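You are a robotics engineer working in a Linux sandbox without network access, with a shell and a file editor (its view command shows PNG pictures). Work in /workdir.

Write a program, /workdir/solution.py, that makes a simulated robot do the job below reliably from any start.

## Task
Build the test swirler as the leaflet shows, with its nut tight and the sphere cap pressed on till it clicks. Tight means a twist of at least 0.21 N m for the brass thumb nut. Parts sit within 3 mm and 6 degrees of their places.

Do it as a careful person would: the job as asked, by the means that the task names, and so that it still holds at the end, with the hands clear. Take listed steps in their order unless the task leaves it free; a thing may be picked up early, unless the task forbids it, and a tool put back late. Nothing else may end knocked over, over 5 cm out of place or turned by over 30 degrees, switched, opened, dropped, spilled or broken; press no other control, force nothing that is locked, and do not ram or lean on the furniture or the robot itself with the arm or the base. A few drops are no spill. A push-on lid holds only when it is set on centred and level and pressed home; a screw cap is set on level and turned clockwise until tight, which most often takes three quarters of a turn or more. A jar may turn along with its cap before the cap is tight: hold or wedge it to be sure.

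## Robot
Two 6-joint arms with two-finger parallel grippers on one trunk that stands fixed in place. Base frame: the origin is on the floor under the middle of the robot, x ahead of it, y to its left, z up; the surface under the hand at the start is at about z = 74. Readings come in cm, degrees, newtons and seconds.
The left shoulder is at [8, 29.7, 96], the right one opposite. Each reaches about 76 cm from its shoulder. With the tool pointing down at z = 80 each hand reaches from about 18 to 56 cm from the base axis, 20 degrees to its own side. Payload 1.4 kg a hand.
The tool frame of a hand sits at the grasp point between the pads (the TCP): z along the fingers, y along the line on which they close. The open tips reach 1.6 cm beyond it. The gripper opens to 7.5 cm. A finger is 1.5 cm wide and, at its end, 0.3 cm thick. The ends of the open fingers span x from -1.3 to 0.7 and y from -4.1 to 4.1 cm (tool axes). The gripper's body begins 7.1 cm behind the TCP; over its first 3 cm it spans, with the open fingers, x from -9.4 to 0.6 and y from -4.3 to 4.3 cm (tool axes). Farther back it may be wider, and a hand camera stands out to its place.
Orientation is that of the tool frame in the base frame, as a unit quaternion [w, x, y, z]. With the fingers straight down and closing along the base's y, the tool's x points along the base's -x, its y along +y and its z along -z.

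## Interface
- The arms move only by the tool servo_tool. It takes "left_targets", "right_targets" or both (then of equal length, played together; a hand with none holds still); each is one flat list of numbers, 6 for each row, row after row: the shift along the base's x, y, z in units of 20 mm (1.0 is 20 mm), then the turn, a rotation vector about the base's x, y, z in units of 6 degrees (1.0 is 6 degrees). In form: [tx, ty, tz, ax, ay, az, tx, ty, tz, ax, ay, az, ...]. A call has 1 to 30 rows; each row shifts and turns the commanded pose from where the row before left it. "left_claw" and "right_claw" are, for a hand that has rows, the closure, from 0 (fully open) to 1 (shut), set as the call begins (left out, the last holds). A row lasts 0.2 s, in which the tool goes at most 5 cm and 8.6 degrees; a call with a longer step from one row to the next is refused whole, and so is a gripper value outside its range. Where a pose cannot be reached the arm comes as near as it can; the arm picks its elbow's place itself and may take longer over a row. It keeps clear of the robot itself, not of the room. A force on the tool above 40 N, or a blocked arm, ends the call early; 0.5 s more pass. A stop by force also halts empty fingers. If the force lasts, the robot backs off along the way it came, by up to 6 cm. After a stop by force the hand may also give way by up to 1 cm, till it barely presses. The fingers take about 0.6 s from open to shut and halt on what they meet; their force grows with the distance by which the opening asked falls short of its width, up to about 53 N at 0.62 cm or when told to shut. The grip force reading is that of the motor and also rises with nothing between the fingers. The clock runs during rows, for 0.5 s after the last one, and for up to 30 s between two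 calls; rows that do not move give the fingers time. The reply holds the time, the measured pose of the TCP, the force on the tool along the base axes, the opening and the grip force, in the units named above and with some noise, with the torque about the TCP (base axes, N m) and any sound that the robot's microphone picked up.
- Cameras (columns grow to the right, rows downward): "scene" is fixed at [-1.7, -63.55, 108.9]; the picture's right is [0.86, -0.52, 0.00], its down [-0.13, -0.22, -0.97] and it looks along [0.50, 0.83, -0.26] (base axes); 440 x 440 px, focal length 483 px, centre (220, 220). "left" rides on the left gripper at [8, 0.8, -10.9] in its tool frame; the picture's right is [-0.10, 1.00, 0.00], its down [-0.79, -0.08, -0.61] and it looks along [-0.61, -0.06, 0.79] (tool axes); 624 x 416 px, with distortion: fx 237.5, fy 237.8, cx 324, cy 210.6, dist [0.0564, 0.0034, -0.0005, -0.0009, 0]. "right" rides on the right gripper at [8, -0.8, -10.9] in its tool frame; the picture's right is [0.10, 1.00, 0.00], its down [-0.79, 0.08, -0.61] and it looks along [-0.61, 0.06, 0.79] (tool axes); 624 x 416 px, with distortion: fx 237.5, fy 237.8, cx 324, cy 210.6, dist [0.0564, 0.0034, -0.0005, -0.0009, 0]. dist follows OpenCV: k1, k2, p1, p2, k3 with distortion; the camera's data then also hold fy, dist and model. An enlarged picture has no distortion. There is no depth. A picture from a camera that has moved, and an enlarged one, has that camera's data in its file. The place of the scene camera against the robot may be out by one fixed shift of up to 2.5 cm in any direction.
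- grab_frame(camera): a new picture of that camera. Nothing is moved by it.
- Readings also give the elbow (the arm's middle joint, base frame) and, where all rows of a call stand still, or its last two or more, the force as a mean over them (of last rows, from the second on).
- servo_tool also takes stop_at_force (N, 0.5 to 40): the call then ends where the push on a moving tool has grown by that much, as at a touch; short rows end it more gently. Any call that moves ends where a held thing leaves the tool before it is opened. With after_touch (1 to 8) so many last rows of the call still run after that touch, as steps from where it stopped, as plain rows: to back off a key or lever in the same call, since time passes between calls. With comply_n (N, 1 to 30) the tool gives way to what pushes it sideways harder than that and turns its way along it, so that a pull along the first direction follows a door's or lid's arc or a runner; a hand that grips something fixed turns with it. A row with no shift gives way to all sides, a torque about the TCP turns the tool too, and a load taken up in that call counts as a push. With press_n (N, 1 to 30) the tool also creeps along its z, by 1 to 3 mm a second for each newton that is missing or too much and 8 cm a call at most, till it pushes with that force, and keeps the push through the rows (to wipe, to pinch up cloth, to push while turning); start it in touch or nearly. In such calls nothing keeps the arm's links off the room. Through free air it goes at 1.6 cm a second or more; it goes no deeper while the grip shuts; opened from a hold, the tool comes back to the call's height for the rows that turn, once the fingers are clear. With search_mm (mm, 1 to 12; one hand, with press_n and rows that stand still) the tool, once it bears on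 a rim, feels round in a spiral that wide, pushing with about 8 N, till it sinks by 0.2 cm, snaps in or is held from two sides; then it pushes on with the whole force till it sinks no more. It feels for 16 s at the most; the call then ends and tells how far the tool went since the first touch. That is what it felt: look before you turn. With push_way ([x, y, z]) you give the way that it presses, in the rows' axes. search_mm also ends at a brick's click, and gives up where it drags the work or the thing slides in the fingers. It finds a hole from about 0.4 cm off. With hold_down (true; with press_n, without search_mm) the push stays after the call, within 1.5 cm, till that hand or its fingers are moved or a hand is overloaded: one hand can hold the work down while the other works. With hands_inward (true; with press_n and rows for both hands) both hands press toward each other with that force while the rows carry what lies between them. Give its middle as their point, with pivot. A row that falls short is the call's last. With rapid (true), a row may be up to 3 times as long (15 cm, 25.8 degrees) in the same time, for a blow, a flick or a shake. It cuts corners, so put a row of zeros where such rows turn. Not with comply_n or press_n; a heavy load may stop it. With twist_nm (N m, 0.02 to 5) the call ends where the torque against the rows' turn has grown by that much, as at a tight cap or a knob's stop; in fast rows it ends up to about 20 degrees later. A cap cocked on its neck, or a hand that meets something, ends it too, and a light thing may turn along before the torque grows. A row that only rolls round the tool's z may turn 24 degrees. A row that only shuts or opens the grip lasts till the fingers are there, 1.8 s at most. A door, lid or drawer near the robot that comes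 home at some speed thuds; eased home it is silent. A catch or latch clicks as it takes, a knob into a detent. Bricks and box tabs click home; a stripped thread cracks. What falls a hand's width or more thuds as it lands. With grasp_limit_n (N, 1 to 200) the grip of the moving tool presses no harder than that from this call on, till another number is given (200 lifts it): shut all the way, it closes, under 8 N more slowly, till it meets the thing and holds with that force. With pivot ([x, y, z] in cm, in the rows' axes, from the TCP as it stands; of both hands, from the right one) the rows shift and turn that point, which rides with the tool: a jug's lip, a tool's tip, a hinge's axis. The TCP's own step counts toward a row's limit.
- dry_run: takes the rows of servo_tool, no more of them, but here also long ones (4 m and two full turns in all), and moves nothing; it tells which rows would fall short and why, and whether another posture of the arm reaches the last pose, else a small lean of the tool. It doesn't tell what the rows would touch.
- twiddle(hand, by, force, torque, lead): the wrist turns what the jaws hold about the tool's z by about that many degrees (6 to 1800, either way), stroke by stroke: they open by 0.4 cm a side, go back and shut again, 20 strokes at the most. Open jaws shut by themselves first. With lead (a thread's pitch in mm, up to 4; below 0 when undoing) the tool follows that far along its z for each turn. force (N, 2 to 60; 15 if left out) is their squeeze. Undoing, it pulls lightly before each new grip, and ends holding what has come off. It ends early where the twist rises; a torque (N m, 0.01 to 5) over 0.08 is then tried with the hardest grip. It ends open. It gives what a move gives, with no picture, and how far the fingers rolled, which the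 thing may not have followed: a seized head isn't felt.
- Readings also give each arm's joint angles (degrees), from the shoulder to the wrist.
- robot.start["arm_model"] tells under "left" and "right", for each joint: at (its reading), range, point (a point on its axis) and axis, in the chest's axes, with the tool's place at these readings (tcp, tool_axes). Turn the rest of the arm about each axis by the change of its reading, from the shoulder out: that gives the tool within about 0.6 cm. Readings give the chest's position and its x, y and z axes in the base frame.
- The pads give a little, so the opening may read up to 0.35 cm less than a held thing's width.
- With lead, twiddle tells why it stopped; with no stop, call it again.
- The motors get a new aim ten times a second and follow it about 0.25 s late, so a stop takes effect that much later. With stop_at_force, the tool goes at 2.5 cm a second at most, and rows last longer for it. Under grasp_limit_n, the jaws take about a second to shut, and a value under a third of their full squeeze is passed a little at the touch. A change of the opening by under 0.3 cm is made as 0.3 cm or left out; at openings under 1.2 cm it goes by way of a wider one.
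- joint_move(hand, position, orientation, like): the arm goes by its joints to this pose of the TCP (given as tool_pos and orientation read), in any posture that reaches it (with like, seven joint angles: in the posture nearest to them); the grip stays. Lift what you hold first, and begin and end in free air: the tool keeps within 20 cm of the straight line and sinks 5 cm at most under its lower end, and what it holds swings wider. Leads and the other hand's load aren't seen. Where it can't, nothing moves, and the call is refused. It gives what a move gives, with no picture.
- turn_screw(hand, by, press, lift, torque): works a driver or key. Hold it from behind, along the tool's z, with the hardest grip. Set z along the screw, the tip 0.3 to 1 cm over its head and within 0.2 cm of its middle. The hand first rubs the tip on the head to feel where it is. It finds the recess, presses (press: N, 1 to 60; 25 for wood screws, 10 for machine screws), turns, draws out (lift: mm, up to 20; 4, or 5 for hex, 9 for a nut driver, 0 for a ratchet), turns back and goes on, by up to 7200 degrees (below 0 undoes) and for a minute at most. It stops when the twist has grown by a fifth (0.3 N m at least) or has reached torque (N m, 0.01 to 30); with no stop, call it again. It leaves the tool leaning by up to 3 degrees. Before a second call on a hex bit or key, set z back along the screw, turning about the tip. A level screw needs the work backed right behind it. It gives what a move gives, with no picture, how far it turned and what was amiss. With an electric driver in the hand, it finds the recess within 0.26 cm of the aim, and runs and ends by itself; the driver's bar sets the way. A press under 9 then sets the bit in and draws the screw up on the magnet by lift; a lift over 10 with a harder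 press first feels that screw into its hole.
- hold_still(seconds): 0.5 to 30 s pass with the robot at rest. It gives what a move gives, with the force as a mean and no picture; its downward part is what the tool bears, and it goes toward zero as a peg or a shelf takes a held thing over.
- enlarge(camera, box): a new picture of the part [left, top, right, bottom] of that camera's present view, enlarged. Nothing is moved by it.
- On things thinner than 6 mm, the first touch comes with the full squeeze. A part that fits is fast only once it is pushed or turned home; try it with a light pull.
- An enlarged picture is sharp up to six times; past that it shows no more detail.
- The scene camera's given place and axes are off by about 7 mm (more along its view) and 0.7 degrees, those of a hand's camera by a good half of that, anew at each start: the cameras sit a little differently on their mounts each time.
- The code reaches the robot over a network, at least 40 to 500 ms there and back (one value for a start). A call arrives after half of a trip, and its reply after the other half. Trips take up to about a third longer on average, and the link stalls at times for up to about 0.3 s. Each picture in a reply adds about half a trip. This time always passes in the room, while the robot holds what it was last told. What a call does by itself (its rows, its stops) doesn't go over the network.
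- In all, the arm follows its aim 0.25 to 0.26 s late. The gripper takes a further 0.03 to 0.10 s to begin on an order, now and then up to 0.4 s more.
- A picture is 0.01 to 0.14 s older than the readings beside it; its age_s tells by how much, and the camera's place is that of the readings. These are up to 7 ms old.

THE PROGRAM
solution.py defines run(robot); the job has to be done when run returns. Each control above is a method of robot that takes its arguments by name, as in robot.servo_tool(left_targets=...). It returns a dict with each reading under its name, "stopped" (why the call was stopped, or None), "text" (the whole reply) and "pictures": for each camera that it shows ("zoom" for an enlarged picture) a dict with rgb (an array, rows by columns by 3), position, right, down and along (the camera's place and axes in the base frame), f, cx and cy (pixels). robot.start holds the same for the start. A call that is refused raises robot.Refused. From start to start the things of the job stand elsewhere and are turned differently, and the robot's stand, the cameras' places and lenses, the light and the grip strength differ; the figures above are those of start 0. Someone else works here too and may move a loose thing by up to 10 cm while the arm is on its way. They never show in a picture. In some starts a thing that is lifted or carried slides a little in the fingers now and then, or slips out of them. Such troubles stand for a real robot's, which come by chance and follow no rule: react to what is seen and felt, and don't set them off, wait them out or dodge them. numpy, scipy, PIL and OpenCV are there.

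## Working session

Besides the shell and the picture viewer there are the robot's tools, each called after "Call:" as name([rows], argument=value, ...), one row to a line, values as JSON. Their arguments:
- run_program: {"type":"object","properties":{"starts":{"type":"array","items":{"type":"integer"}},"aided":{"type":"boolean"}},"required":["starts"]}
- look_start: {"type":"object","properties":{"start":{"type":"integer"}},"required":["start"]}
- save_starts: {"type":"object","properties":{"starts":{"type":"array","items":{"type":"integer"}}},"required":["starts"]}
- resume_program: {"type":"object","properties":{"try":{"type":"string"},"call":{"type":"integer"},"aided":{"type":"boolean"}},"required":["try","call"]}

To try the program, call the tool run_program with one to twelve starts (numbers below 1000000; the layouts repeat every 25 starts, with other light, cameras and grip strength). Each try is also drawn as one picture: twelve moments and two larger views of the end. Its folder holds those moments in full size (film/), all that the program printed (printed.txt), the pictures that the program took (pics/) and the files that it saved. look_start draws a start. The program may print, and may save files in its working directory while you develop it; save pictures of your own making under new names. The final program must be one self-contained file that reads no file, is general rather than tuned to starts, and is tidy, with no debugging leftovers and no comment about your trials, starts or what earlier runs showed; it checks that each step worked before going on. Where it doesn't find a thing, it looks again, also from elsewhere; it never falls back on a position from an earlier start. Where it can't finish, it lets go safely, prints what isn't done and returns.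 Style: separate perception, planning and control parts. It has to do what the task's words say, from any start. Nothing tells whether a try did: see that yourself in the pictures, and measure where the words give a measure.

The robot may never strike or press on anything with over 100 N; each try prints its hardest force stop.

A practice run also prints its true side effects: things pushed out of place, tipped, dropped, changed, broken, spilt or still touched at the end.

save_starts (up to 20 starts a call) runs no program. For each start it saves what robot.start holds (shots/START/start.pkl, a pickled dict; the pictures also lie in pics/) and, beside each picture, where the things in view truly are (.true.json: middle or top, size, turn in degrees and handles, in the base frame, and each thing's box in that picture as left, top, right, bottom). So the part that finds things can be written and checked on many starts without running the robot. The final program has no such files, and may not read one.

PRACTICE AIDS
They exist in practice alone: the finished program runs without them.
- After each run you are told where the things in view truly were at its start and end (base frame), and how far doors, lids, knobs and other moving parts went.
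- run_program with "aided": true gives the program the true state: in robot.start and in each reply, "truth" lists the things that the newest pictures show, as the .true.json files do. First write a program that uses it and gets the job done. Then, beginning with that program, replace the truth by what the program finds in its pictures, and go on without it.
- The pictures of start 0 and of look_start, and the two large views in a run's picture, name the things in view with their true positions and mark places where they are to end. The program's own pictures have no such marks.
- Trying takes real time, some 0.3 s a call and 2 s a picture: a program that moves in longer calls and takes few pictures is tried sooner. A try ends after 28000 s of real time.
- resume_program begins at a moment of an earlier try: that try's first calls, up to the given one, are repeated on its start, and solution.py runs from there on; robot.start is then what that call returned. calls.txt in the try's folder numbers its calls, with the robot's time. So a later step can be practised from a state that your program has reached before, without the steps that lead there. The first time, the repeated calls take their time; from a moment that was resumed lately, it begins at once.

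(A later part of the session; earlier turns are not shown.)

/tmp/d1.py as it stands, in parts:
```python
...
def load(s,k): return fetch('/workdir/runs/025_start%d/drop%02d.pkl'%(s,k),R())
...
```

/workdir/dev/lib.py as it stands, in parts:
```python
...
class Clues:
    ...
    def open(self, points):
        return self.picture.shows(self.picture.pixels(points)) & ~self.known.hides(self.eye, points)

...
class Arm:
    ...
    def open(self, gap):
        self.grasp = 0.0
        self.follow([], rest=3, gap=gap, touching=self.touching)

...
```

Call:
run_program(starts=[125,126,127,128,129,131,132,133,134,135])

```text
start 125: the program ran to its end; ended at 2081 s after 807 calls; force stops 0; side effects: none; picture: runs/034_start125/film.png
truly, at the start (base frame, cm): swirler back plate middle [44.6, 13.3, 80.8], turned -177.0 degrees; swirler vane middle [39.5, 41.4, 76.5], turned -112.0 degrees; swirler vane middle [36.9, 35.1, 76.5], turned -112.0 degrees; swirler vane middle [43.0, 40.0, 76.5], turned -112.0 degrees; swirler vane middle [40.5, 33.7, 76.5], turned -112.0 degrees; swirler vane middle [46.6, 38.5, 76.5], turned -112.0 degrees; swirler vane middle [44.0, 32.2, 76.5], turned -112.0 degrees; swirler vane middle [50.1, 37.1, 76.5], turned -112.0 degrees; swirler vane middle [47.5, 30.8, 76.5], turned -112.0 degrees; swirler vane middle [53.6, 35.7, 76.5], turned -112.0 degrees; swirler hub middle [61.7, 17.5, 76.7], turned 96.0 degrees; swirler shroud middle [49.9, -5.6, 76.0], turned 76.0 degrees; neck plug middle [34.0, -13.4, 75.1], turned 98.0 degrees; clamp collar middle [49.4, -26.6, 74.4], turned 89.0 degrees; brass thumb nut middle [31.2, 6.3, 74.7], turned -164.0 degrees; sphere cap middle [37.8, -0.4, 75.0], turned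 42.0 degrees
truly, at the end (base frame, cm): swirler back plate middle [44.6, 13.3, 80.8], turned -177.0 degrees; swirler vane middle [39.9, 13.0, 76.5], turned -147.0 degrees; swirler vane middle [44.1, 8.6, 76.5], turned 113.0 degrees; swirler vane middle [40.9, 16.1, 76.5], turned -7.0 degrees; swirler vane middle [47.2, 9.3, 76.5], turned 153.0 degrees; swirler vane middle [41.2, 10.1, 76.5], turned 73.0 degrees; swirler hub middle [44.6, 13.3, 78.1], turned 89.0 degrees; swirler shroud middle [44.6, 13.3, 80.0], turned 99.0 degrees; neck plug middle [44.6, 13.3, 82.5], turned -56.0 degrees; clamp collar middle [44.7, 13.3, 84.0], turned -44.0 degrees; brass thumb nut middle [44.6, 13.3, 85.2], turned 156.0 degrees; sphere cap middle [44.6, 13.3, 88.2], turned 51.0 degrees; rest button middle [39.1, -33.5, 76.3], turned -90.0 degrees; locating dowel middle [39.1, -38.5, 77.2], turned -90.0 degrees; short sphere post middle [44.3, -33.5, 77.7], turned -90.0 degrees; strap clamp middle [32.8, -45.7, 74.5], turned -90.0 degrees
Trouble: a part has slipped out of the left hand
Trouble: a part has slipped out of the left hand
The swirler is built.

start 126: the program ran to its end; ended at 1766 s after 776 calls; force stops 0; side effects: none; picture: runs/034_start126/film.png
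truly, at the start (base frame, cm): swirler back plate middle [49.8, 22.4, 80.8], turned -99.0 degrees; swirler vane middle [44.2, 48.3, 76.5], turned -75.0 degrees; swirler vane middle [45.9, 41.7, 76.5], turned -75.0 degrees; swirler vane middle [47.9, 49.3, 76.5], turned -75.0 degrees; swirler vane middle [49.6, 42.7, 76.5], turned -75.0 degrees; swirler vane middle [51.6, 50.2, 76.5], turned -75.0 degrees; swirler vane middle [53.3, 43.6, 76.5], turned -75.0 degrees; swirler vane middle [55.2, 51.2, 76.5], turned -75.0 degrees; swirler vane middle [57.0, 44.6, 76.5], turned -75.0 degrees; swirler vane middle [58.9, 52.2, 76.5], turned -75.0 degrees; swirler hub middle [31.1, 14.8, 76.7], turned 67.0 degrees; swirler shroud middle [55.1, 1.0, 76.0], turned -138.0 degrees; neck plug middle [31.0, 2.3, 75.1], turned 79.0 degrees; clamp collar middle [37.6, 11.0, 74.4], turned 160.0 degrees; brass thumb nut middle [62.5, 20.5, 74.7], turned 170.0 degrees; sphere cap middle [38.8, 1.0, 75.0], turned 38.0 degrees
truly, at the end (base frame, cm): swirler back plate middle [50.0, 22.8, 80.8], turned 4.0 degrees; swirler vane middle [45.4, 24.1, 76.5], turned 14.0 degrees; swirler vane middle [47.9, 18.6, 76.5], turned 94.0 degrees; swirler vane middle [45.7, 20.9, 76.5], turned 54.0 degrees; swirler vane middle [51.1, 18.2, 76.5], turned -46.0 degrees; swirler shroud middle [50.0, 22.8, 80.0], turned -114.0 degrees; neck plug middle [50.0, 22.8, 82.5], turned 14.0 degrees; clamp collar middle [50.0, 22.8, 84.0], turned -146.0 degrees; brass thumb nut middle [50.0, 22.8, 85.2], turned 44.0 degrees; sphere cap middle [50.0, 22.8, 88.2], turned -84.0 degrees; strap clamp middle [32.8, -35.7, 74.5], turned -90.0 degrees; locating dowel middle [39.1, -28.5, 77.2], turned -90.0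 degrees; rest button middle [39.1, -23.5, 76.3], turned -90.0 degrees; clamp thumb nut middle [32.8, -44.5, 74.7], turned 180.0 degrees; short sphere post middle [44.3, -23.5, 77.7], turned -90.0 degrees; rest button middle [44.3, -28.5, 76.3], turned -90.0 degrees
Trouble: a part has slipped out of the left hand
Trouble: a part has slipped out of the left hand
Trouble: no grip takes the vane to its place
Trouble: the collar is not where it was
Trouble: no grip takes the nut to its place
The swirler is built.

start 127: the program ran to its end; ended at 1932 s after 778 calls; force stops 0; side effects: none; picture: runs/034_start127/film.png
truly, at the start (base frame, cm): swirler back plate middle [45.4, 12.8, 80.8], turned -75.0 degrees; swirler vane middle [33.0, 40.8, 76.5], turned -108.0 degrees; swirler vane middle [30.9, 34.3, 76.5], turned -108.0 degrees; swirler vane middle [36.6, 39.6, 76.5], turned -108.0 degrees; swirler vane middle [34.5, 33.1, 76.5], turned -108.0 degrees; swirler vane middle [40.2, 38.4, 76.5], turned -108.0 degrees; swirler vane middle [38.1, 32.0, 76.5], turned -108.0 degrees; swirler vane middle [43.8, 37.3, 76.5], turned -108.0 degrees; swirler vane middle [41.7, 30.8, 76.5], turned -108.0 degrees; swirler vane middle [47.5, 36.1, 76.5], turned -108.0 degrees; swirler hub middle [60.9, 34.1, 76.7], turned 101.0 degrees; swirler shroud middle [54.5, -10.1, 76.0], turned 24.0 degrees; neck plug middle [30.2, 11.0, 75.1], turned 114.0 degrees; clamp collar middle [28.5, 1.7, 74.4], turned 149.0 degrees; brass thumb nut middle [31.1, -7.2, 74.7], turned -8.0 degrees; sphere cap middle [39.7, -17.3, 75.0], turned 171.0 degrees
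truly, at the end (base frame, cm): swirler back plate middle [45.8, 13.1, 80.8], turned 46.0 degrees; swirler vane middle [47.2, 8.6, 76.5], turned 136.0 degrees; swirler vane middle [43.1, 16.9, 76.5], turned -24.0 degrees; swirler vane middle [41.6, 11.0, 76.5], turned 56.0 degrees; swirler vane middle [41.2, 14.2, 76.5], turned 16.0 degrees; swirler vane middle [43.9, 8.8, 76.5], turned 96.0 degrees; swirler vane middle [46.1, 17.8, 76.5], turned -64.0 degrees; swirler shroud middle [45.8, 13.2, 80.0], turned 46.0 degrees; neck plug middle [45.8, 13.2, 82.5], turned -135.0 degrees; clamp collar middle [45.9, 13.1, 84.0], turned -103.0 degrees; brass thumb nut middle [45.8, 13.1, 85.2], turned 166.0 degrees; sphere cap middle [45.8, 13.1, 88.2], turned -143.0 degrees; rest button middle [39.1, -28.5, 76.3], turned -90.0 degrees; locating dowel middle [39.1, -33.5, 77.2], turned -90.0 degrees; strap clamp middle [32.8, -40.7, 74.5], turned -90.0 degrees; short sphere post middle [44.3, -28.5, 77.7], turned -90.0 degrees
Trouble: the hub is not where it was
Trouble: a part has slipped out of the left hand
Trouble: a part has slipped out of the left hand
The swirler is built.

start 128: the program did not end by itself; ended at 1124 s after 556 calls; force stops 0; side effects: none; picture: runs/034_start128/film.png
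truly, at the start (base frame, cm): swirler back plate middle [56.0, 13.5, 80.8], turned 110.0 degrees; swirler vane middle [43.5, 40.8, 76.5], turned -117.0 degrees; swirler vane middle [40.5, 34.7, 76.5], turned -117.0 degrees; swirler vane middle [46.9, 39.1, 76.5], turned -117.0 degrees; swirler vane middle [43.9, 33.0, 76.5], turned -117.0 degrees; swirler vane middle [50.3, 37.4, 76.5], turned -117.0 degrees; swirler vane middle [47.3, 31.3, 76.5], turned -117.0 degrees; swirler vane middle [53.7, 35.7, 76.5], turned -117.0 degrees; swirler vane middle [50.7, 29.6, 76.5], turned -117.0 degrees; swirler vane middle [57.1, 34.0, 76.5], turned -117.0 degrees; swirler hub middle [32.4, 23.7, 76.7], turned -63.0 degrees; swirler shroud middle [47.8, -7.7, 76.0], turned -178.0 degrees; neck plug middle [34.4, 10.8, 75.1], turned 79.0 degrees; clamp collar middle [62.1, -2.6, 74.4], turned 129.0 degrees; brass thumb nut middle [35.9, -20.7, 74.7], turned -1.0 degrees; sphere cap middle [35.6, -5.0, 75.0], turned -29.0 degrees
truly, at the end (base frame, cm): swirler back plate middle [46.1, 16.7, 80.8], turned 74.0 degrees; swirler vane middle [43.4, 12.8, 76.5], turned 85.0 degrees; swirler vane middle [46.5, 11.9, 76.5], turned 124.0 degrees; swirler shroud middle [46.2, 16.6, 80.0], turned -147.0 degrees; neck plug middle [46.2, 16.7, 82.5], turned -150.0 degrees; clamp collar middle [57.0, -2.3, 74.4], turned 133.0 degrees; brass thumb nut middle [35.9, -20.7, 74.7], turned -1.0 degrees; sphere cap middle [35.6, -5.0, 75.0], turned -29.0 degrees; strap clamp middle [32.8, -45.7, 74.5], turned -90.0 degrees; locating dowel middle [39.1, -38.5, 77.2], turned -90.0 degrees; rest button middle [39.1, -33.5, 76.3], turned -90.0 degrees; clamp thumb nut middle [32.8, -54.5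, 74.7], turned 180.0 degrees; short sphere post middle [44.3, -33.5, 77.7], turned -90.0 degrees; rest button middle [44.3, -38.5, 76.3], turned -90.0 degrees; pin holder middle [44.3, -36.0, 74.9], turned -90.0 degrees; heel post middle [49.5, -33.5, 77.2], turned -90.0 degrees
Trouble: a part has slipped out of the left hand
Trouble: a part has slipped out of the left hand

start 129: the program ran to its end; ended at 6321 s after 2303 calls; force stops 0; side effects: none; picture: runs/034_start129/film.png
truly, at the start (base frame, cm): swirler back plate middle [51.2, 10.0, 80.8], turned -155.0 degrees; swirler vane middle [47.7, 40.1, 76.5], turned -108.0 degrees; swirler vane middle [45.6, 33.6, 76.5], turned -108.0 degrees; swirler vane middle [51.3, 38.9, 76.5], turned -108.0 degrees; swirler vane middle [49.2, 32.4, 76.5], turned -108.0 degrees; swirler vane middle [54.9, 37.7, 76.5], turned -108.0 degrees; swirler vane middle [52.8, 31.2, 76.5], turned -108.0 degrees; swirler vane middle [58.5, 36.5, 76.5], turned -108.0 degrees; swirler vane middle [56.4, 30.0, 76.5], turned -108.0 degrees; swirler vane middle [62.1, 35.3, 76.5], turned -108.0 degrees; swirler hub middle [34.4, 39.3, 76.7], turned 6.0 degrees; swirler shroud middle [49.4, -16.1, 76.0], turned 52.0 degrees; neck plug middle [33.8, 3.6, 75.1], turned -165.0 degrees; clamp collar middle [28.7, 16.5, 74.4], turned -171.0 degrees; brass thumb nut middle [35.8, 21.4, 74.7], turned 154.0 degrees; sphere cap middle [35.2, -25.0, 75.0], turned 97.0 degrees
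truly, at the end (base frame, cm): swirler back plate middle [44.8, 13.6, 80.8], turned -51.0 degrees; swirler vane middle [41.7, 10.1, 76.5], turned 78.0 degrees; swirler vane middle [40.2, 13.0, 76.5], turned 38.0 degrees; swirler vane middle [43.3, 18.1, 76.5], turned -41.0 degrees; swirler vane middle [40.8, 16.1, 76.5], turned 179.0 degrees; swirler vane middle [47.7, 10.0, 76.5], turned -21.0 degrees; swirler vane middle [44.7, 8.9, 76.5], turned 119.0 degrees; swirler shroud middle [44.8, 13.6, 80.0], turned 39.0 degrees; neck plug middle [44.8, 13.6, 82.5], turned -90.0 degrees; clamp collar middle [44.8, 13.6, 84.0], turned -128.0 degrees; brass thumb nut middle [44.8, 13.7, 85.2], turned -23.0 degrees; sphere cap middle [44.8, 13.7, 88.2], turned -140.0 degrees; rest button middle [39.1, -33.5, 76.3], turned -90.0 degrees; locating dowel middle [39.1, -38.5, 77.2], turned -90.0 degrees; short sphere post middle [44.3, -33.5, 77.7], turned -90.0 degrees; rest button middle [44.3, -38.5, 76.3], turned -90.0 degrees
Trouble: a part has slipped out of the left hand
Trouble: no grip takes the vane to its place
Trouble: the vane is not where it was
Trouble: the vane is not where it was
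Trouble: the vane is not where it was
Trouble: the vane is not where it was
Trouble: the vane is not where it was
Trouble: the vane is not where it was
Trouble: the vane is not where it was
Trouble: no grip takes the vane to its place
Trouble: no grip takes the vane to its place
Trouble: a part has slipped out of the left hand
The swirler is built.

start 131: the program ran to its end; ended at 1942 s after 701 calls; force stops 0; side effects: none; picture: runs/034_start131/film.png
truly, at the start (base frame, cm): swirler back plate middle [53.9, 12.3, 80.8], turned 152.0 degrees; swirler vane middle [44.9, 35.4, 76.5], turned -91.0 degrees; swirler vane middle [44.7, 28.6, 76.5], turned -91.0 degrees; swirler vane middle [48.7, 35.3, 76.5], turned -91.0 degrees; swirler vane middle [48.5, 28.5, 76.5], turned -91.0 degrees; swirler vane middle [52.5, 35.2, 76.5], turned -91.0 degrees; swirler vane middle [52.3, 28.4, 76.5], turned -91.0 degrees; swirler vane middle [56.3, 35.2, 76.5], turned -91.0 degrees; swirler vane middle [56.1, 28.4, 76.5], turned -91.0 degrees; swirler vane middle [60.1, 35.1, 76.5], turned -91.0 degrees; swirler hub middle [36.5, 37.3, 76.7], turned -69.0 degrees; swirler shroud middle [48.0, -7.2, 76.0], turned -92.0 degrees; neck plug middle [43.1, -19.7, 75.1], turned -134.0 degrees; clamp collar middle [38.2, 12.9, 74.4], turned 92.0 degrees; brass thumb nut middle [32.6, -20.0, 74.7], turned 100.0 degrees; sphere cap middle [57.0, -19.6, 75.0], turned 47.0 degrees
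truly, at the end (base frame, cm): swirler back plate middle [35.0, 2.9, 80.8], turned -96.0 degrees; swirler vane middle [37.1, 7.2, 76.5], turned -87.0 degrees; swirler vane middle [30.3, 2.6, 76.5], turned 33.0 degrees; swirler vane middle [33.9, 7.5, 76.5], turned -47.0 degrees; swirler vane middle [39.3, 4.8, 76.5], turned 54.0 degrees; swirler vane middle [39.5, 1.6, 76.5], turned -166.0 degrees; swirler vane middle [31.2, 5.8, 76.5], turned 174.0 degrees; swirler vane middle [31.6, -0.3, 76.5], turned 74.0 degrees; swirler vane middle [37.6, -1.0, 76.5], turned -26.0 degrees; swirler vane middle [34.5, -1.8, 76.5], turned -66.0 degrees; swirler hub middle [35.0, 3.0, 78.1], turned 154.0 degrees; swirler shroud middle [35.1, 3.0, 80.0], turned -117.0 degrees; neck plug middle [35.1, 2.9, 82.5], turned -34.0 degrees; clamp collar middle [35.0, 2.9, 84.0], turned -38.0 degrees; brass thumb nut middle [35.0, 2.9, 85.2], turned -131.0 degrees; sphere cap middle [35.0, 2.9, 88.2], turned -19.0 degrees
Trouble: a part has slipped out of the left hand
Trouble: a part has slipped out of the left hand
The swirler is built.

start 132: the program ran to its end; ended at 4487 s after 943 calls; force stops 1, the hardest at 41 N; side effects: swirler shroud on the floor; picture: runs/034_start132/film.png
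truly, at the start (base frame, cm): swirler back plate middle [48.4, 5.0, 80.8], turned -78.0 degrees; swirler vane middle [38.0, 28.3, 76.5], turned -97.0 degrees; swirler vane middle [37.2, 21.6, 76.5], turned -97.0 degrees; swirler vane middle [41.8, 27.9, 76.5], turned -97.0 degrees; swirler vane middle [41.0, 21.1, 76.5], turned -97.0 degrees; swirler vane middle [45.6, 27.4, 76.5], turned -97.0 degrees; swirler vane middle [44.8, 20.7, 76.5], turned -97.0 degrees; swirler vane middle [49.4, 26.9, 76.5], turned -97.0 degrees; swirler vane middle [48.5, 20.2, 76.5], turned -97.0 degrees; swirler vane middle [53.1, 26.5, 76.5], turned -97.0 degrees; swirler hub middle [64.9, 36.4, 76.7], turned 45.0 degrees; swirler shroud middle [48.3, -12.9, 76.0], turned 6.0 degrees; neck plug middle [70.3, 23.8, 75.1], turned -174.0 degrees; clamp collar middle [36.8, -2.4, 74.4], turned 139.0 degrees; brass thumb nut middle [40.5, -24.0, 74.7], turned 31.0 degrees; sphere cap middle [46.4, -25.2, 75.0], turned -175.0 degrees
truly, at the end (base frame, cm): swirler back plate middle [39.6, 3.2, 80.8], turned 39.0 degrees; swirler vane middle [43.3, 6.2, 76.5], turned -111.0 degrees; swirler vane middle [37.4, 7.3, 76.5], turned 149.0 degrees; swirler vane middle [40.5, 7.9, 76.5], turned -71.0 degrees; swirler vane middle [35.2, 1.7, 76.5], turned 49.0 degrees; swirler vane middle [43.2, 0.1, 76.5], turned 169.0 degrees; swirler vane middle [37.2, -0.8, 76.5], turned 89.0 degrees; swirler vane middle [44.3, 3.1, 76.5], turned -151.0 degrees; swirler vane middle [35.3, 4.9, 76.5], turned 9.0 degrees; swirler vane middle [40.4, -1.4, 76.5], turned 129.0 degrees; swirler hub middle [39.6, 3.2, 78.1], turned 127.0 degrees; neck plug middle [38.7, 7.7, 79.7], turned 140.0 degrees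; clamp collar middle [36.0, -3.9, 74.4], turned 146.0 degrees; brass thumb nut middle [40.5, -24.0, 74.7], turned 31.0 degrees; sphere cap middle [46.4, -25.2, 75.0], turned -175.0 degrees; rest button middle [44.1, -38.5, 76.3], turned -90.0 degrees
Trouble: a part has slipped out of the left hand
Trouble: the back plate is not where it was
Trouble: a part has slipped out of the left hand
Trouble: the back plate is not where it was
Trouble: the back plate is not to be found
Trouble: the back plate is not to be found
Trouble: the back plate is not to be found
Trouble: the back plate is not to be found
Trouble: the back plate is not to be found
Trouble: the back plate is not to be found
Trouble: the back plate is not to be found
Trouble: the back plate is not to be found
Trouble: the back plate is not to be found
Trouble: the back plate is not to be found
Trouble: the back plate is not to be found
Trouble: the back plate is not to be found
Trouble: the back plate is not to be found
Trouble: the back plate is not to be found
Trouble: the back plate is not to be found
Trouble: the back plate is not to be found
Not done: neck plug put on, collar put on, nut put on, nut tightened, sphere cap put on

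start 133: the program ran to its end; ended at 1908 s after 790 calls; force stops 0; side effects: none; picture: runs/034_start133/film.png
truly, at the start (base frame, cm): swirler back plate middle [49.9, 7.2, 80.8], turned 87.0 degrees; swirler vane middle [45.6, 31.1, 76.5], turned -95.0 degrees; swirler vane middle [45.1, 24.3, 76.5], turned -95.0 degrees; swirler vane middle [49.4, 30.8, 76.5], turned -95.0 degrees; swirler vane middle [48.9, 24.0, 76.5], turned -95.0 degrees; swirler vane middle [53.2, 30.5, 76.5], turned -95.0 degrees; swirler vane middle [52.6, 23.7, 76.5], turned -95.0 degrees; swirler vane middle [57.0, 30.1, 76.5], turned -95.0 degrees; swirler vane middle [56.4, 23.4, 76.5], turned -95.0 degrees; swirler vane middle [60.8, 29.8, 76.5], turned -95.0 degrees; swirler hub middle [37.9, 31.3, 76.7], turned 37.0 degrees; swirler shroud middle [39.3, -15.8, 76.0], turned 36.0 degrees; neck plug middle [32.6, 17.8, 75.1], turned 135.0 degrees; clamp collar middle [53.3, -9.5, 74.4], turned 34.0 degrees; brass thumb nut middle [31.1, 7.1, 74.7], turned -154.0 degrees; sphere cap middle [37.2, 2.4, 75.0], turned 76.0 degrees
truly, at the end (base frame, cm): swirler back plate middle [42.6, 10.8, 80.8], turned -57.0 degrees; swirler vane middle [37.9, 10.6, 76.5], turned 33.0 degrees; swirler vane middle [42.0, 6.1, 76.5], turned 112.0 degrees; swirler vane middle [39.1, 7.6, 76.5], turned -107.0 degrees; swirler vane middle [45.1, 6.8, 76.5], turned 153.0 degrees; swirler shroud middle [42.5, 10.8, 80.0], turned 62.0 degrees; neck plug middle [42.5, 10.8, 82.5], turned 136.0 degrees; clamp collar middle [42.6, 10.8, 84.0], turned 55.0 degrees; brass thumb nut middle [42.6, 10.8, 85.2], turned 25.0 degrees; sphere cap middle [42.6, 10.8, 88.2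], turned 44.0 degrees; rest button middle [39.1, -33.5, 76.3], turned -90.0 degrees; locating dowel middle [39.1, -38.5, 77.2], turned -90.0 degrees; short sphere post middle [44.3, -33.5, 77.7], turned -90.0 degrees; strap clamp middle [32.8, -45.7, 74.5], turned -90.0 degrees; rest button middle [44.3, -38.5, 76.3], turned -90.0 degrees; pin holder middle [44.3, -36.0, 74.9], turned -90.0 degrees
Trouble: a part has slipped out of the left hand
Trouble: a part has slipped out of the left hand
The swirler is built.

start 134: the program ran to its end; ended at 9749 s after 2806 calls; force stops 0; side effects: swirler hub on the floor; picture: runs/034_start134/film.png
truly, at the start (base frame, cm): swirler back plate middle [62.5, 8.5, 80.8], turned -2.0 degrees; swirler vane middle [49.1, 32.9, 76.5], turned -104.0 degrees; swirler vane middle [47.4, 26.3, 76.5], turned -104.0 degrees; swirler vane middle [52.8, 32.0, 76.5], turned -104.0 degrees; swirler vane middle [51.1, 25.4, 76.5], turned -104.0 degrees; swirler vane middle [56.4, 31.1, 76.5], turned -104.0 degrees; swirler vane middle [54.8, 24.5, 76.5], turned -104.0 degrees; swirler vane middle [60.1, 30.2, 76.5], turned -104.0 degrees; swirler vane middle [58.5, 23.6, 76.5], turned -104.0 degrees; swirler vane middle [63.8, 29.3, 76.5], turned -104.0 degrees; swirler hub middle [50.2, 12.2, 76.7], turned 122.0 degrees; swirler shroud middle [54.5, -22.9, 76.0], turned -97.0 degrees; neck plug middle [37.9, 8.6, 75.1], turned -127.0 degrees; clamp collar middle [41.4, -8.0, 74.4], turned -151.0 degrees; brass thumb nut middle [47.8, -11.1, 74.7], turned -104.0 degrees; sphere cap middle [39.4, -20.2, 75.0], turned -55.0 degrees
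truly, at the end (base frame, cm): swirler back plate middle [39.1, 15.7, 80.8], turned -17.0 degrees; swirler vane middle [49.1, 32.9, 76.5], turned -104.0 degrees; swirler vane middle [47.4, 26.3, 76.5], turned -104.0 degrees; swirler vane middle [52.8, 32.0, 76.5], turned -104.0 degrees; swirler vane middle [51.1, 25.4, 76.5], turned -104.0 degrees; swirler vane middle [56.4, 31.1, 76.5], turned -104.0 degrees; swirler vane middle [54.8, 24.5, 76.5], turned -104.0 degrees; swirler vane middle [60.1, 30.2, 76.5], turned -104.0 degrees; swirler vane middle [58.5, 23.6, 76.5], turned -104.0 degrees; swirler vane middle [63.8, 29.3, 76.5], turned -104.0 degrees; swirler hub middle [15.7, 27.2, 1.6], turned -52.0 degrees; swirler shroud middle [54.5, -22.9, 76.0], turned -97.0 degrees; neck plug middle [36.5, 1.0, 75.1], turned -142.0 degrees; clamp collar middle [41.4, -8.0, 74.4], turned -151.0 degrees; brass thumb nut middle [47.8, -11.1, 74.7], turned -104.0 degrees; sphere cap middle [39.4, -20.2, 75.0], turned -55.0 degrees
Trouble: the hub is not where it was
Trouble: the hub is not to be found
Trouble: the hub is not to be found
Trouble: the hub is not to be found
Trouble: the hub is not to be found
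Trouble: the hub is not to be found
Trouble: the hub is not to be found
Trouble: the hub is not to be found
Trouble: the hub is not to be found
Trouble: the hub is not to be found
Trouble: the hub is not to be found
Trouble: the hub is not to be found
Trouble: the hub is not to be found
Trouble: the hub is not to be found
Trouble: the hub is not to be found
Trouble: the hub is not to be found
Trouble: the hub is not to be found
Trouble: the hub is not to be found
Trouble: the hub is not to be found
Trouble: the hub is not to be found
Not done: hub put on, vane put on, shroud put on, neck plug put on, collar put on, nut put on, nut tightened, sphere cap put on

start 135: the program ran to its end; ended at 1564 s after 764 calls; force stops 0; side effects: none; picture: runs/034_start135/film.png
truly, at the start (base frame, cm): swirler back plate middle [60.7, 12.6, 80.8], turned -9.0 degrees; swirler vane middle [46.9, 34.1, 76.5], turned -88.0 degrees; swirler vane middle [47.1, 27.3, 76.5], turned -88.0 degrees; swirler vane middle [50.7, 34.2, 76.5], turned -88.0 degrees; swirler vane middle [50.9, 27.4, 76.5], turned -88.0 degrees; swirler vane middle [54.5, 34.3, 76.5], turned -88.0 degrees; swirler vane middle [54.7, 27.5, 76.5], turned -88.0 degrees; swirler vane middle [58.3, 34.4, 76.5], turned -88.0 degrees; swirler vane middle [58.5, 27.6, 76.5], turned -88.0 degrees; swirler vane middle [62.1, 34.5, 76.5], turned -88.0 degrees; swirler hub middle [38.7, 26.2, 76.7], turned -31.0 degrees; swirler shroud middle [52.7, -5.9, 76.0], turned 3.0 degrees; neck plug middle [34.5, 13.5, 75.1], turned 5.0 degrees; clamp collar middle [34.5, -3.5, 74.4], turned 68.0 degrees; brass thumb nut middle [41.3, 5.1, 74.7], turned 64.0 degrees; sphere cap middle [45.8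, 12.0, 75.0], turned 100.0 degrees
truly, at the end (base frame, cm): swirler back plate middle [45.7, 15.7, 80.8], turned -20.0 degrees; swirler vane middle [48.0, 11.6, 76.5], turned -30.0 degrees; swirler vane middle [44.8, 11.1, 76.5], turned -70.0 degrees; swirler vane middle [42.0, 12.7, 76.5], turned -110.0 degrees; swirler vane middle [41.0, 15.7, 76.5], turned -151.0 degrees; swirler shroud middle [45.7, 15.7, 80.0], turned 14.0 degrees; neck plug middle [45.7, 15.7, 82.5], turned -46.0 degrees; clamp collar middle [45.7, 15.7, 84.0], turned 28.0 degrees; brass thumb nut middle [45.7, 15.7, 85.2], turned -121.0 degrees; sphere cap middle [45.7, 15.7, 88.2], turned 125.0 degrees; door lever middle [8.9, 52.2, 102.1], turned to -0.0 degrees (shut 0.0, open 40.0); rest button middle [44.1, -33.5, 76.3], turned -90.0 degrees; locating dowel middle [44.1, -38.5, 77.2], turned -90.0 degrees; strap clamp middle [37.8, -45.7, 74.5], turned -90.0 degrees; short sphere post middle [49.3, -33.5, 77.7], turned -90.0 degrees; rest button middle [49.3, -38.5, 76.3], turned -90.0 degrees
truly, parts that move: door lever turns from 0 (shut) to 40 (open) degrees: -0 at the start, -0 to -0 on the way, -0 at the end
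Trouble: a part has slipped out of the left hand
Trouble: a part has slipped out of the left hand
The swirler is built.
```

```bash
cd /workdir; ls runs/034_start128 | head -30 | tr '\n' ' '; tail -12 runs/034_start128/notes.txt | cut -c1-200; tail -3 runs/034_start128/calls.txt | cut -c1-300; cat runs/034_start128/printed.txt; dev/brief.sh runs/034_start134 | cut -c1-900; free -m; df -h /workdir | tail -1
```

```text
calls.txt eyes film film.png fits notes.txt pics printed.txt s0.pkl s118.pkl s135.pkl s136.pkl s163.pkl s164.pkl s192.pkl s193.pkl s214.pkl s215.pkl s233.pkl s234.pkl s264.pkl s265.pkl s284.pkl s285.pkl s306.pkl s307.pkl s324.pkl s325.pkl s351.pkl s352.pkl 528 !! TROUBLE a part has slipped out of the left hand
531 ## clock 1066.50 cpu 232.94 collar put on
532   route -0.80 16
535   route -0.80 26
538   route -0.80 10
541   route -0.80 14
544   found 0.85 [56.76 -1.87 74.38] 0.34 0.84 [56.76 -1.88 74.38] 179.72 0.41 [56.54 -1.80 74.73] 93.30
544 * inspected collar [56.63 -2.04 75.50] 10 -> 0.85 [56.75 -1.87 74.40] 0.28
544   route -0.80 22
547   route -0.80 23
550   route -0.80 11
553   route -0.80 20
554 1123.7 s servo_tool
555 1123.8 s enlarge
556 1123.9 s grab_frame
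Trouble: a part has slipped out of the left hand
Trouble: a part has slipped out of the left hand
=== runs/034_start134

96 plug(38,8)l c0.0 w2.2 l0/0 >(36,0,0)
112 plate(63,7)l c2.0 w0.8 l48/48 >(39,15,0) {121 STOP stopped in row 6 (left hand): the arm was blocked; the comma} {122 HEARD thud, thud}
128 hub(50,11)l c1.5 w2.0 l25/25 >plate {131 !! TROUBLE the hub is not where it was} {145 * inspected hub [50.17 10.88 75.50] 10 -> 0.00 [38.19 10.85 77.52] 102.70} {157 * inspected hub [50.17 10.88 76.70] 3 -> 0.00 [48.14 15.26 76.86] 136.04} {188 * inspected hub [39.42 14.82 75.50] 10 -> 0.00 [33.05 13.06 75.49] 114.21} {200 * inspected hub [55.99 26.63 75.50] 10 -> 0.00 [52.17 32.25 75.48] 109.49} {212 * inspected hub [67.17 10.88 75.50] 10 -> 0.00 [75.45 9.35 77.99] 37.50} {224 * inspected hub [58.67 25.60 75.50] 10 -> 0.00 [54.04 31.63 76.60] 103.86} {236 * inspected hub [41.67 25.60 75.50] 10 -> 0.00 [37.21 19.05 75.81] 96.94} {248 * inspected hub [33.17 10.88 75.50] 10 -> 0.00 [36.37 -0.38 74.89] 105.86} {261 * inspected hub [41.67 -3.84 75.50] 10 -> 0.00 [36.50 0.46 76.93] 4.12} {273 * inspected hub [58.67 -3.84 75.50] 10 -> 0.00 [72.49 8.41 76.21] 129.86} {273 !! TROUBLE the hub
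2806 ## end 9748.50 cpu 3975.90
               total        used        free      shared  buff/cache   available
Mem:            3984         376        2817          13        1058        3607
Swap:              0           0           0
/dev/vda        252G   26G   57G  31% /
```

```bash
cd /workdir; dev/brief.sh runs/034_start132 | cut -c1-700 | tail -12; dev/brief.sh runs/034_start129 | cut -c1-600 | sed -n '6,22p'
```

```text
243 vane(48,20)l c0.4 w3.6 l0/0 >plate in1.3 in1.2 in0.3 s(0.03 0.01 0.08 1)
282 vane(45,27)l c0.5 w0.5 l0/0 >plate in0.4 s(0.06 -0.02 0.22 0)
301 vane(49,27)l c0.7 w0.5 l0/0 >plate in0.4 s(0.09 -0.00 0.13 0)
323 vane(44,20)l c0.7 w3.6 l0/0 >plate in0.4 s(0.02 0.00 0.13 1)
341 vane(37,21)l c0.7 w0.5 l0/0 >plate in1.4 in0.4 s(-0.09 -0.00 0.15 0)
371 vane(40,21)l c1.8 w3.6 l0/0 >plate in0.4 s(0.00 -0.04 0.08 0)
390 plate(40,7)l c1.0 w0.8 l0/0 >(40,7,165)
406 vane(52,26)l c0.5 w0.5 l0/0 >plate in0.4 s(0.04 -0.02 0.17 0)
428 shroud(48,-13)l c1.6 w5.2 l35/35 >plate {444 * closer [-0.08 0.06 -0.01 -0.01 0.69 0.41]} sFalse {458 * checked 4 [0.05 0.05 -0.01 -0.12 0.29 0.00] 0.103938}
458 plug(70,24)l c2.1 w2.2 l42/42 >plate {467 * DROP at [51.84 6.42 92.93]} {470 !! TROUBLE a part has slipped out of the left hand} {485 * inspected neck plug [52.46 6.19 75.50] 10 -> 0.66 [50.06 9.04 75.36] 10.59} {497 * inspected neck plug [50.06 9.04 75.50] 3 -> 0.69 [50.03 8.95 75.36] 10.62}
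497 plug(50,9)l c1.2 w2.2 l8/15 >plate {511 !! TROUBLE the back plate is not where it was} {539 !! TROUBLE the back plate is not to be found} {566 !! TROUBLE the back plate is not to be found} {592 !! TROUBLE the back plate is not to be found} {619 !! TROUBLE the back plate is not to be found} {645 !! TROUBLE the back plate is not to be found} {671 !! TROUBLE the back plate is not to be found} {697 !! TROUBLE the back plate is not to be found} {724 !! TROUBLE the back plate is not to be found} {751 !! TROUBLE the back plate is not to be found} {777 !! TROUBLE the back plate is not to be found} {804 !! TROUBLE the back plate is not to be found} {830 !! TROUBLE the back plate is not to be foun
943 ## end 4486.80 cpu 2414.73
150 vane(49,31)l c0.3 w0.5 l0/0 >plate in0.4 s(0.08 0.00 0.17 0)
168 vane(53,30)l c0.4 w0.5 l0/0 >plate in0.3 s(0.06 -0.00 0.11 0)
186 vane(51,38)l c0.7 w3.6 l0/0 >plate in1.2 in0.3 s(0.02 0.02 0.07 1)
215 vane(56,29)l c0.9 w0.5 l0/0 >plate in0.4 s(-0.06 -0.01 0.16 0)
234 vane(59,35)l c1.9 w0.5 l15/15 >plate slid(-0.01 -0.46 -0) in0.2 s(-0.14 0.01 0.17 1)
254 vane(55,37)l c0.8 w3.6 l15/15 >rack in0.3 s(-0.05 0.08 0.13 2)
275 vane(53,30)l c0.6 w0.5 l0/0 >plate in0.4 s(0.02 -0.02 0.12 0)
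293 vane(48,39)l c1.7 w0.5 l25/25 >rack in0.2 s(0.02 0.07 0.03 1)
315 vane(45,33)l c2.0 w3.6 l0/0 >plate in0.5 s(0.02 0.01 0.01 1)
335 vane(62,34)l c1.9 w3.6 l42/42 >rack in1.2 in0.2 s(-0.10 0.03 0.08 1)
366 plate(44,12)l c1.0 w0.8 l0/0 >(44,12,135)
382 vane(53,30)l c0.5 w0.5 l0/0 >plate {391 !! TROUBLE a part has slipped out of the left hand} {407 * inspected vane [52.36 30.11 75.50] 10 -> 0.56 [66.51 25.83 75.92] 59.74} {420 * inspected vane [66.51 25.83 75.92] 3 -> 0.56 [67.21 27.97 78.36] 52.44} {420 !! TROUBLE no grip takes the vane to its place}
420 vane(67,28)l c4.1 w0.5 l41/15 >rack {424 !! TROUBLE the vane is not where it was} {438 * inspected vane [67.21 27.97 75.50] 10 -> 0.30 [67.58 30.70 77.26] 135.49} {450 * inspected vane [67.58 30.70 77.26] 3 -> 0.30 [67.48 29.25 75.97] 133.73} {462 * inspected vane [67.21 27.97 78.36] 3 -> 0.54 [67.20 30.19 78.01] 136.57} {474 * inspected vane [52.36 30.11 75.50] 10 -> 0.43 [52.40 30.34 76.36] 11.68} {486 * inspected vane [52.40 30.34 76.36] 3 -> 0.46 [52.23 30.30 76.58] 11.48} {516 * inspected vane [53.69 33.31 75.50] 10 -> 0.36 [67.48 31.51 75.77] 63.94} {528 * inspected vane [67.48 31.51
612 vane(67,30)l c3.4 w0.5 l43/0 >rack {615 !! TROUBLE the vane is not where it was} {631 * inspected vane [67.20 30.19 75.50] 10 -> 0.36 [66.80 33.10 76.49] 131.17} {643 * inspected vane [66.80 33.10 76.49] 3 -> 0.25 [67.85 29.85 74.97] 68.97} {655 * inspected vane [67.20 30.19 78.01] 3 -> 0.58 [67.19 32.57 77.33] 142.95} {667 * inspected vane [52.36 30.11 75.50] 10 -> 0.59 [67.08 30.74 75.68] 121.83} {680 * inspected vane [67.08 30.74 75.68] 3 -> 0.46 [67.24 32.70 78.85] 131.44} {710 * inspected vane [53.69 33.31 75.50] 10 -> 0.51 [67.12 34.39 76.61] 111.99} {722 * inspected vane [67.12 34.3
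806 vane(67,33)l c3.5 w0.5 l37/25 >rack {810 !! TROUBLE the vane is not where it was} {824 * inspected vane [67.19 32.57 75.50] 10 -> 0.50 [67.02 29.06 77.08] 78.97} {836 * inspected vane [67.02 29.06 77.08] 3 -> 0.27 [67.48 29.43 77.33] 124.40} {848 * inspected vane [67.19 32.57 77.33] 3 -> 0.32 [67.42 31.17 76.17] 60.44} {860 * inspected vane [52.36 30.11 75.50] 10 -> 0.46 [66.67 31.43 76.03] 125.44} {872 * inspected vane [66.67 31.43 76.03] 3 -> 0.33 [67.52 30.27 77.23] 140.82} {902 * inspected vane [53.69 33.31 75.50] 10 -> 0.55 [67.20 32.49 76.01] 114.15} {914 * inspected vane [67.20 32.4
986 vane(67,31)l c4.4 w0.5 l51/145 >rack {990 !! TROUBLE the vane is not where it was} {1005 * inspected vane [66.73 30.79 75.50] 10 -> 0.37 [67.47 28.83 75.79] 116.61} {1017 * inspected vane [67.47 28.83 75.79] 3 -> 0.47 [66.96 28.37 77.71] 62.20} {1029 * inspected vane [66.73 30.79 77.41] 3 -> 0.33 [67.37 31.58 76.04] 122.83} {1041 * inspected vane [52.36 30.11 75.50] 10 -> 0.49 [67.02 29.58 76.38] 64.14} {1053 * inspected vane [67.02 29.58 76.38] 3 -> 0.56 [67.19 31.01 77.43] 144.33} {1083 * inspected vane [53.69 33.31 75.50] 10 -> 0.31 [68.06 37.82 74.95] 100.37} {1095 * inspected vane [68
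1191 vane(67,31)l c3.9 w0.5 l36/0 >rack {1194 !! TROUBLE the vane is not where it was} {1208 * inspected vane [67.19 31.01 75.50] 10 -> 0.59 [66.97 33.09 76.49] 60.06} {1220 * inspected vane [66.97 33.09 76.49] 3 -> 0.25 [67.70 33.92 75.28] 97.55} {1232 * inspected vane [67.19 31.01 77.43] 3 -> 0.52 [67.06 29.51 77.03] 100.95} {1244 * inspected vane [52.36 30.11 75.50] 10 -> 0.58 [66.56 27.88 75.20] 69.38} {1256 * inspected vane [66.56 27.88 75.50] 3 -> 0.55 [66.89 31.60 77.19] 120.68} {1286 * inspected vane [53.69 33.31 75.50] 10 -> 0.36 [67.48 32.66 75.35] 115.40} {1298 * inspected vane [67.
```

```bash
cd /workdir; awk '$1>=112 && $1<=131' runs/034_start134/notes.txt | cut -c1-220; python3 - <<'E'
import pickle,numpy as np
for l in pickle.load(open('runs/034_start134/log.pkl','rb'))[111:128]:
    r=l[3]; print(l[0],l[1],len(l[2].get('left_targets',[]))//6,r.get('left_tool_pos'),r.get('left_ft_force'),r.get('left_finger_gap'),r.get('left_elbow'),r.get('stopped'),r.get('heard'))
E
ls runs/034_start134/fits | awk -F_ '$1>=108 && $1<=131' | tr '\n' ' '
```

```text
112   fit neck plug 0.76 647 [-0.03 -0.04 0.09 -0.45 0.35 -0.00]
112 ## clock 260.10 cpu 67.40 hub put on
112 == back plate [62.66 7.11 80.78] left cost 1.98 w 0.80 lean 48.00 48.00 to [39.00 15.00 74.00 0.00 0.00 0.00]
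113   route -0.03 19
115   fit back plate 0.82 684 [-0.12 -0.16 -0.19 0.00 -0.09 0.13]
119 shut back plate 0.74 0.80 [0.05 -0.08 0.05] [0.11 -0.02 0.07 0.19 -0.10 0.19]
121 STOP stopped in row 6 (left hand): the arm was blocked; the comma
121 lifted [-1.61 0.67 0.12 1.82 4.78 -0.02] [-0.2, 0.0, 0.5]
121   route -0.12 30
122 HEARD thud, thud
125 down [0.50 -0.23 0.09 -0.62 -0.69 -0.16] [-3.4, 0.8, -0.7]
125 letting go [0.61 -0.33 0.10 -0.62 -0.69 -0.16]
127 ## clock 298.30 cpu 71.12 hub put on
128   fit back plate 0.66 63 [0.42 -0.18 -0.04 -0.05 -0.02 0.00]
128 ## clock 298.30 cpu 71.64 hub put on
128 == hub [50.17 10.88 76.70] left cost 1.54 w 2.00 lean 25.00 25.00 to back plate
129   route -0.65 25
131   fit hub 0.05 788 [0.58 -1.68 0.05 -0.17 -0.28 -0.00]
131 !! TROUBLE the hub is not where it was
112 enlarge 0 None None None None None None
113 servo_tool 3 [36.33, 0.99, 80.14] [0.7, -0.2, -1.3] 2.15 [22.7, 14.2, 112.01] None None
114 servo_tool 21 [62.18, 8.84, 87.57] [-1.2, 0.2, 0.0] 2.15 [25.58, 22.38, 114.29] None None
115 enlarge 0 None None None None None None
116 servo_tool 4 [62.0, 8.59, 86.08] [-0.5, 0.5, 0.0] 2.15 [25.99, 22.1, 113.79] None None
117 servo_tool 7 [62.04, 8.73, 83.77] [-4.2, 0.8, 0.4] 2.15 [26.48, 22.0, 113.21] None None
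118 servo_tool 4 [62.06, 8.58, 83.34] [-1.5, -0.1, 0.8] 2.15 [26.69, 21.77, 112.9] None None
119 servo_tool 6 [62.12, 8.64, 83.36] [-1.1, 0.7, 1.5] 0.74 [26.67, 21.9, 112.9] None None
120 servo_tool 8 [61.84, 8.72, 83.74] [1.5, 0.3, -11.7] 0.74 [26.6, 21.92, 113.11] None None
121 servo_tool 6 [60.4, 9.22, 83.48] [-0.2, 0.0, 0.5] 0.74 [26.41, 21.99, 113.3] stopped in row 6 (left hand): the arm was blocked; the commanded pose is now the measured one None
122 servo_tool 30 [35.48, 17.53, 83.47] [-3.9, 1.6, 1.2] 0.74 [8.0, 29.2, 122.41] None thud, thud
123 servo_tool 2 [35.47, 17.52, 83.48] [-4.0, 0.4, 0.4] 0.74 [8.0, 29.2, 122.41] None None
124 servo_tool 9 [37.96, 16.31, 83.41] [-3.6, 1.6, -1.6] 0.74 [9.81, 28.52, 122.3] None None
125 servo_tool 4 [38.85, 15.94, 83.36] [-3.4, 0.8, -0.7] 0.74 [10.6, 28.31, 122.22] None None
126 servo_tool 3 [41.82, 14.62, 86.35] [2.3, 0.0, -0.6] 1.76 [10.53, 28.3, 122.21] None None
127 servo_tool 10 [45.22, 13.08, 93.19] [0.1, -0.5, -1.0] 1.76 [8.49, 29.02, 122.39] None None
128 enlarge 0 None None None None None None
0112_plug.jpg 0115_plate.jpg 0128_plate.jpg 0131_hub.jpg 
```

```bash
cd /workdir; awk '$1>=240 && $1<=243 || $1>=385 && $1<=406 || $1>=458 && $1<=515' runs/034_start132/notes.txt | grep -v route | cut -c1-200; dev/brief.sh runs/034_start132 | head -8 | cut -c1-500;  python3 - <<'E'
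import pickle,numpy as np
for l in pickle.load(open('runs/034_start132/log.pkl','rb')):
    r=l[3]
    if r.get('stopped') or r.get('heard'): print(l[0],l[1],len(l[2].get('left_targets',[]))//6,r.get('left_tool_pos'),r.get('left_ft_force'),r.get('left_finger_gap'),r.get('stopped'),r.get('heard'))
E
```

```text
240 in [-0.05 0.05 0.31 0.03 0.04 -0.15] [-0.6, 0.8, 0.3]
240 letting go [-0.05 0.05 0.03 -0.30 0.10 -0.15]
242 ## clock 569.60 cpu 122.46 vane put on
243   fit back plate 0.60 1221 [-0.00 0.05 0.05 -0.35 0.15 0.24]
243   fit vane 0.61 200 [0.06 -0.00 0.17 -0.05 0.29 -0.10]
243 seated [0.06 -0.00 0.17 -0.05 0.29 -0.10]
243 ## clock 569.60 cpu 123.15 vane put on
243 == vane [47.93 19.88 76.44] left cost 0.42 w 3.60 lean 0.00 0.00 to back plate
386 mouth [-0.03 0.00 -0.02 0.07 0.01 -0.30]
387 in [-0.06 -0.01 0.44 0.05 0.11 -0.07] [0.3, -0.3, 3.1]
387 letting go [-0.13 0.03 0.10 -0.15 0.70 0.02]
389 ## clock 865.20 cpu 165.79 vane put on
390   fit back plate 0.55 1187 [-0.03 0.01 -0.04 -0.11 0.21 0.01]
390   fit vane 0.52 300 [0.00 -0.04 0.08 0.04 -0.05 -0.04]
390 seated [0.00 -0.04 0.08 0.04 -0.05 -0.04]
390 ## clock 865.20 cpu 167.00 vane put on
390 == back plate [40.41 6.99 80.78] left cost 0.97 w 0.80 lean 0.00 0.00 to [40.41 6.99 74.00 0.00 0.00 165.09]
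393   fit back plate 0.55 2073 [0.18 -0.01 -0.00 -0.02 -0.00 0.01]
397 shut back plate 0.72 0.80 [-0.02 -0.07 0.02] [0.12 -0.08 0.02 0.06 -0.24 -0.41]
399 lifted [0.27 -0.40 1.56 -1.05 0.12 0.17] [-1.3, 0.9, -17.8]
402 down [0.16 0.02 0.31 -0.31 -0.51 0.09] [0.3, -0.8, -16.0]
403 letting go [0.34 0.06 -0.01 0.10 -0.77 0.08]
405 ## clock 905.20 cpu 170.52 vane put on
406   fit back plate 0.51 2144 [0.18 -0.20 0.02 -0.24 0.09 -0.65]
406 ## clock 905.20 cpu 171.51 vane put on
406 == vane [52.49 25.98 76.44] left cost 0.54 w 0.50 lean 0.00 0.00 to back plate
458   fit back plate 0.60 297 [-0.01 -0.18 0.27 -0.06 0.04 0.00]
458   fit shroud 0.67 696 [0.05 0.02 -0.05 -0.02 0.33 -0.00]
458 * checked 4 [0.05 0.05 -0.01 -0.12 0.29 0.00] 0.103938
458 ## clock 1022.50 cpu 191.65 neck plug put on
458 == neck plug [70.05 23.53 75.15] left cost 2.06 w 2.20 lean 42.00 42.00 to back plate
461   fit neck plug 0.66 735 [-0.04 0.05 -0.14 0.47 -0.26 -0.00]
465 shut neck plug 2.07 2.20 [0.04 0.01 0.10] [0.03 -0.01 0.02 0.18 -0.26 -0.09]
466 lifted [-0.53 0.13 2.16 0.08 1.75 -0.06] [-0.5, 0.8, -1.2]
466   peering 0.44 [0.00 0.00 -1.50]
467 * DROP at [51.84 6.42 92.93]
470 !! TROUBLE a part has slipped out of the left hand
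472 ## clock 1055.80 cpu 194.20 neck plug put on
485   found 0.66 [50.08 9.04 75.30] 10.31 0.41 [50.04 9.67 76.13] 3.77 0.37 [49.94 8.95 74.69] 171.27
485 * inspected neck plug [52.46 6.19 75.50] 10 -> 0.66 [50.06 9.04 75.36] 10.59
497   found 0.68 [50.03 8.95 75.35] 10.58 0.37 [49.53 9.20 75.07] 172.93 0.35 [49.96 8.89 74.59] 169.35
497 * inspected neck plug [50.06 9.04 75.50] 3 -> 0.69 [50.03 8.95 75.36] 10.62
497 ## clock 1124.80 cpu 238.78 neck plug put on
497 == neck plug [50.03 8.95 75.36] left cost 1.21 w 2.20 lean 8.23 15.00 to back plate
500   fit neck plug 0.65 555 [-0.10 0.04 0.03 0.02 -0.02 -0.01]
504 shut neck plug 2.08 2.20 [-0.02 -0.01 0.08] [-0.00 -0.04 0.07 -0.17 -0.15 -0.01]
505 lifted [-0.27 0.21 2.48 0.17 0.91 0.08] [-1.3, 0.2, -1.3]
505   peering 0.45 [0.00 0.00 0.00]
507   fit back plate 0.25 1138 [0.15 0.18 0.18 -0.51 -0.25 0.26]
507   peering 0.40 [6.06 3.50 0.00]
509   fit back plate 0.26 1385 [0.13 0.20 0.02 -0.54 -0.03 0.70]
509   peering 0.40 [0.00 7.00 0.00]
511   fit back plate 0.29 1194 [0.10 0.28 0.10 -0.51 -0.49 0.18]
511 !! TROUBLE the back plate is not where it was
511 ## clock 1175.90 cpu 245.22 neck plug put on
514   fit back plate 0.33 1252 [-0.31 -0.08 0.07 0.04 0.20 -9.86]
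515   fit back plate 0.37 860 [0.06 4.31 0.00 0.00 0.00 0.10]
=== runs/034_start132

95 plate(48,5)l c0.9 w0.8 l15/15 >(41,7,0) {106 * DROP at [47.39 4.95 87.96]} {109 !! TROUBLE a part has slipped out of the left hand}
136 plate(47,5)l c0.9 w0.8 l15/15 >(41,7,0)
152 hub(65,36)l c1.9 w2.0 l35/35 >plate {166 !! TROUBLE the back plate is not where it was} in0.1 h0.1 s(0.14 -0.02 -0.04 0)
184 plate(49,4)l c1.0 w0.8 l15/15 >(41,7,0)
200 vane(38,28)l c0.3 w0.5 l0/0 >plate in0.4 s(0.09 0.02 0.17 0)
222 vane(41,28)l c0.3 w0.5 l0/0 >plate in0.3 s(0.06 -0.00 0.17 0)
938 servo_tool 18 [37.84, 8.13, 82.05] [0.0, -0.2, 2.3] 2.06 stopped in row 8 (left hand): the force on the tool passed its limit at 41 N (the readings are from after the stop); the commanded pose is now the measured one None
```

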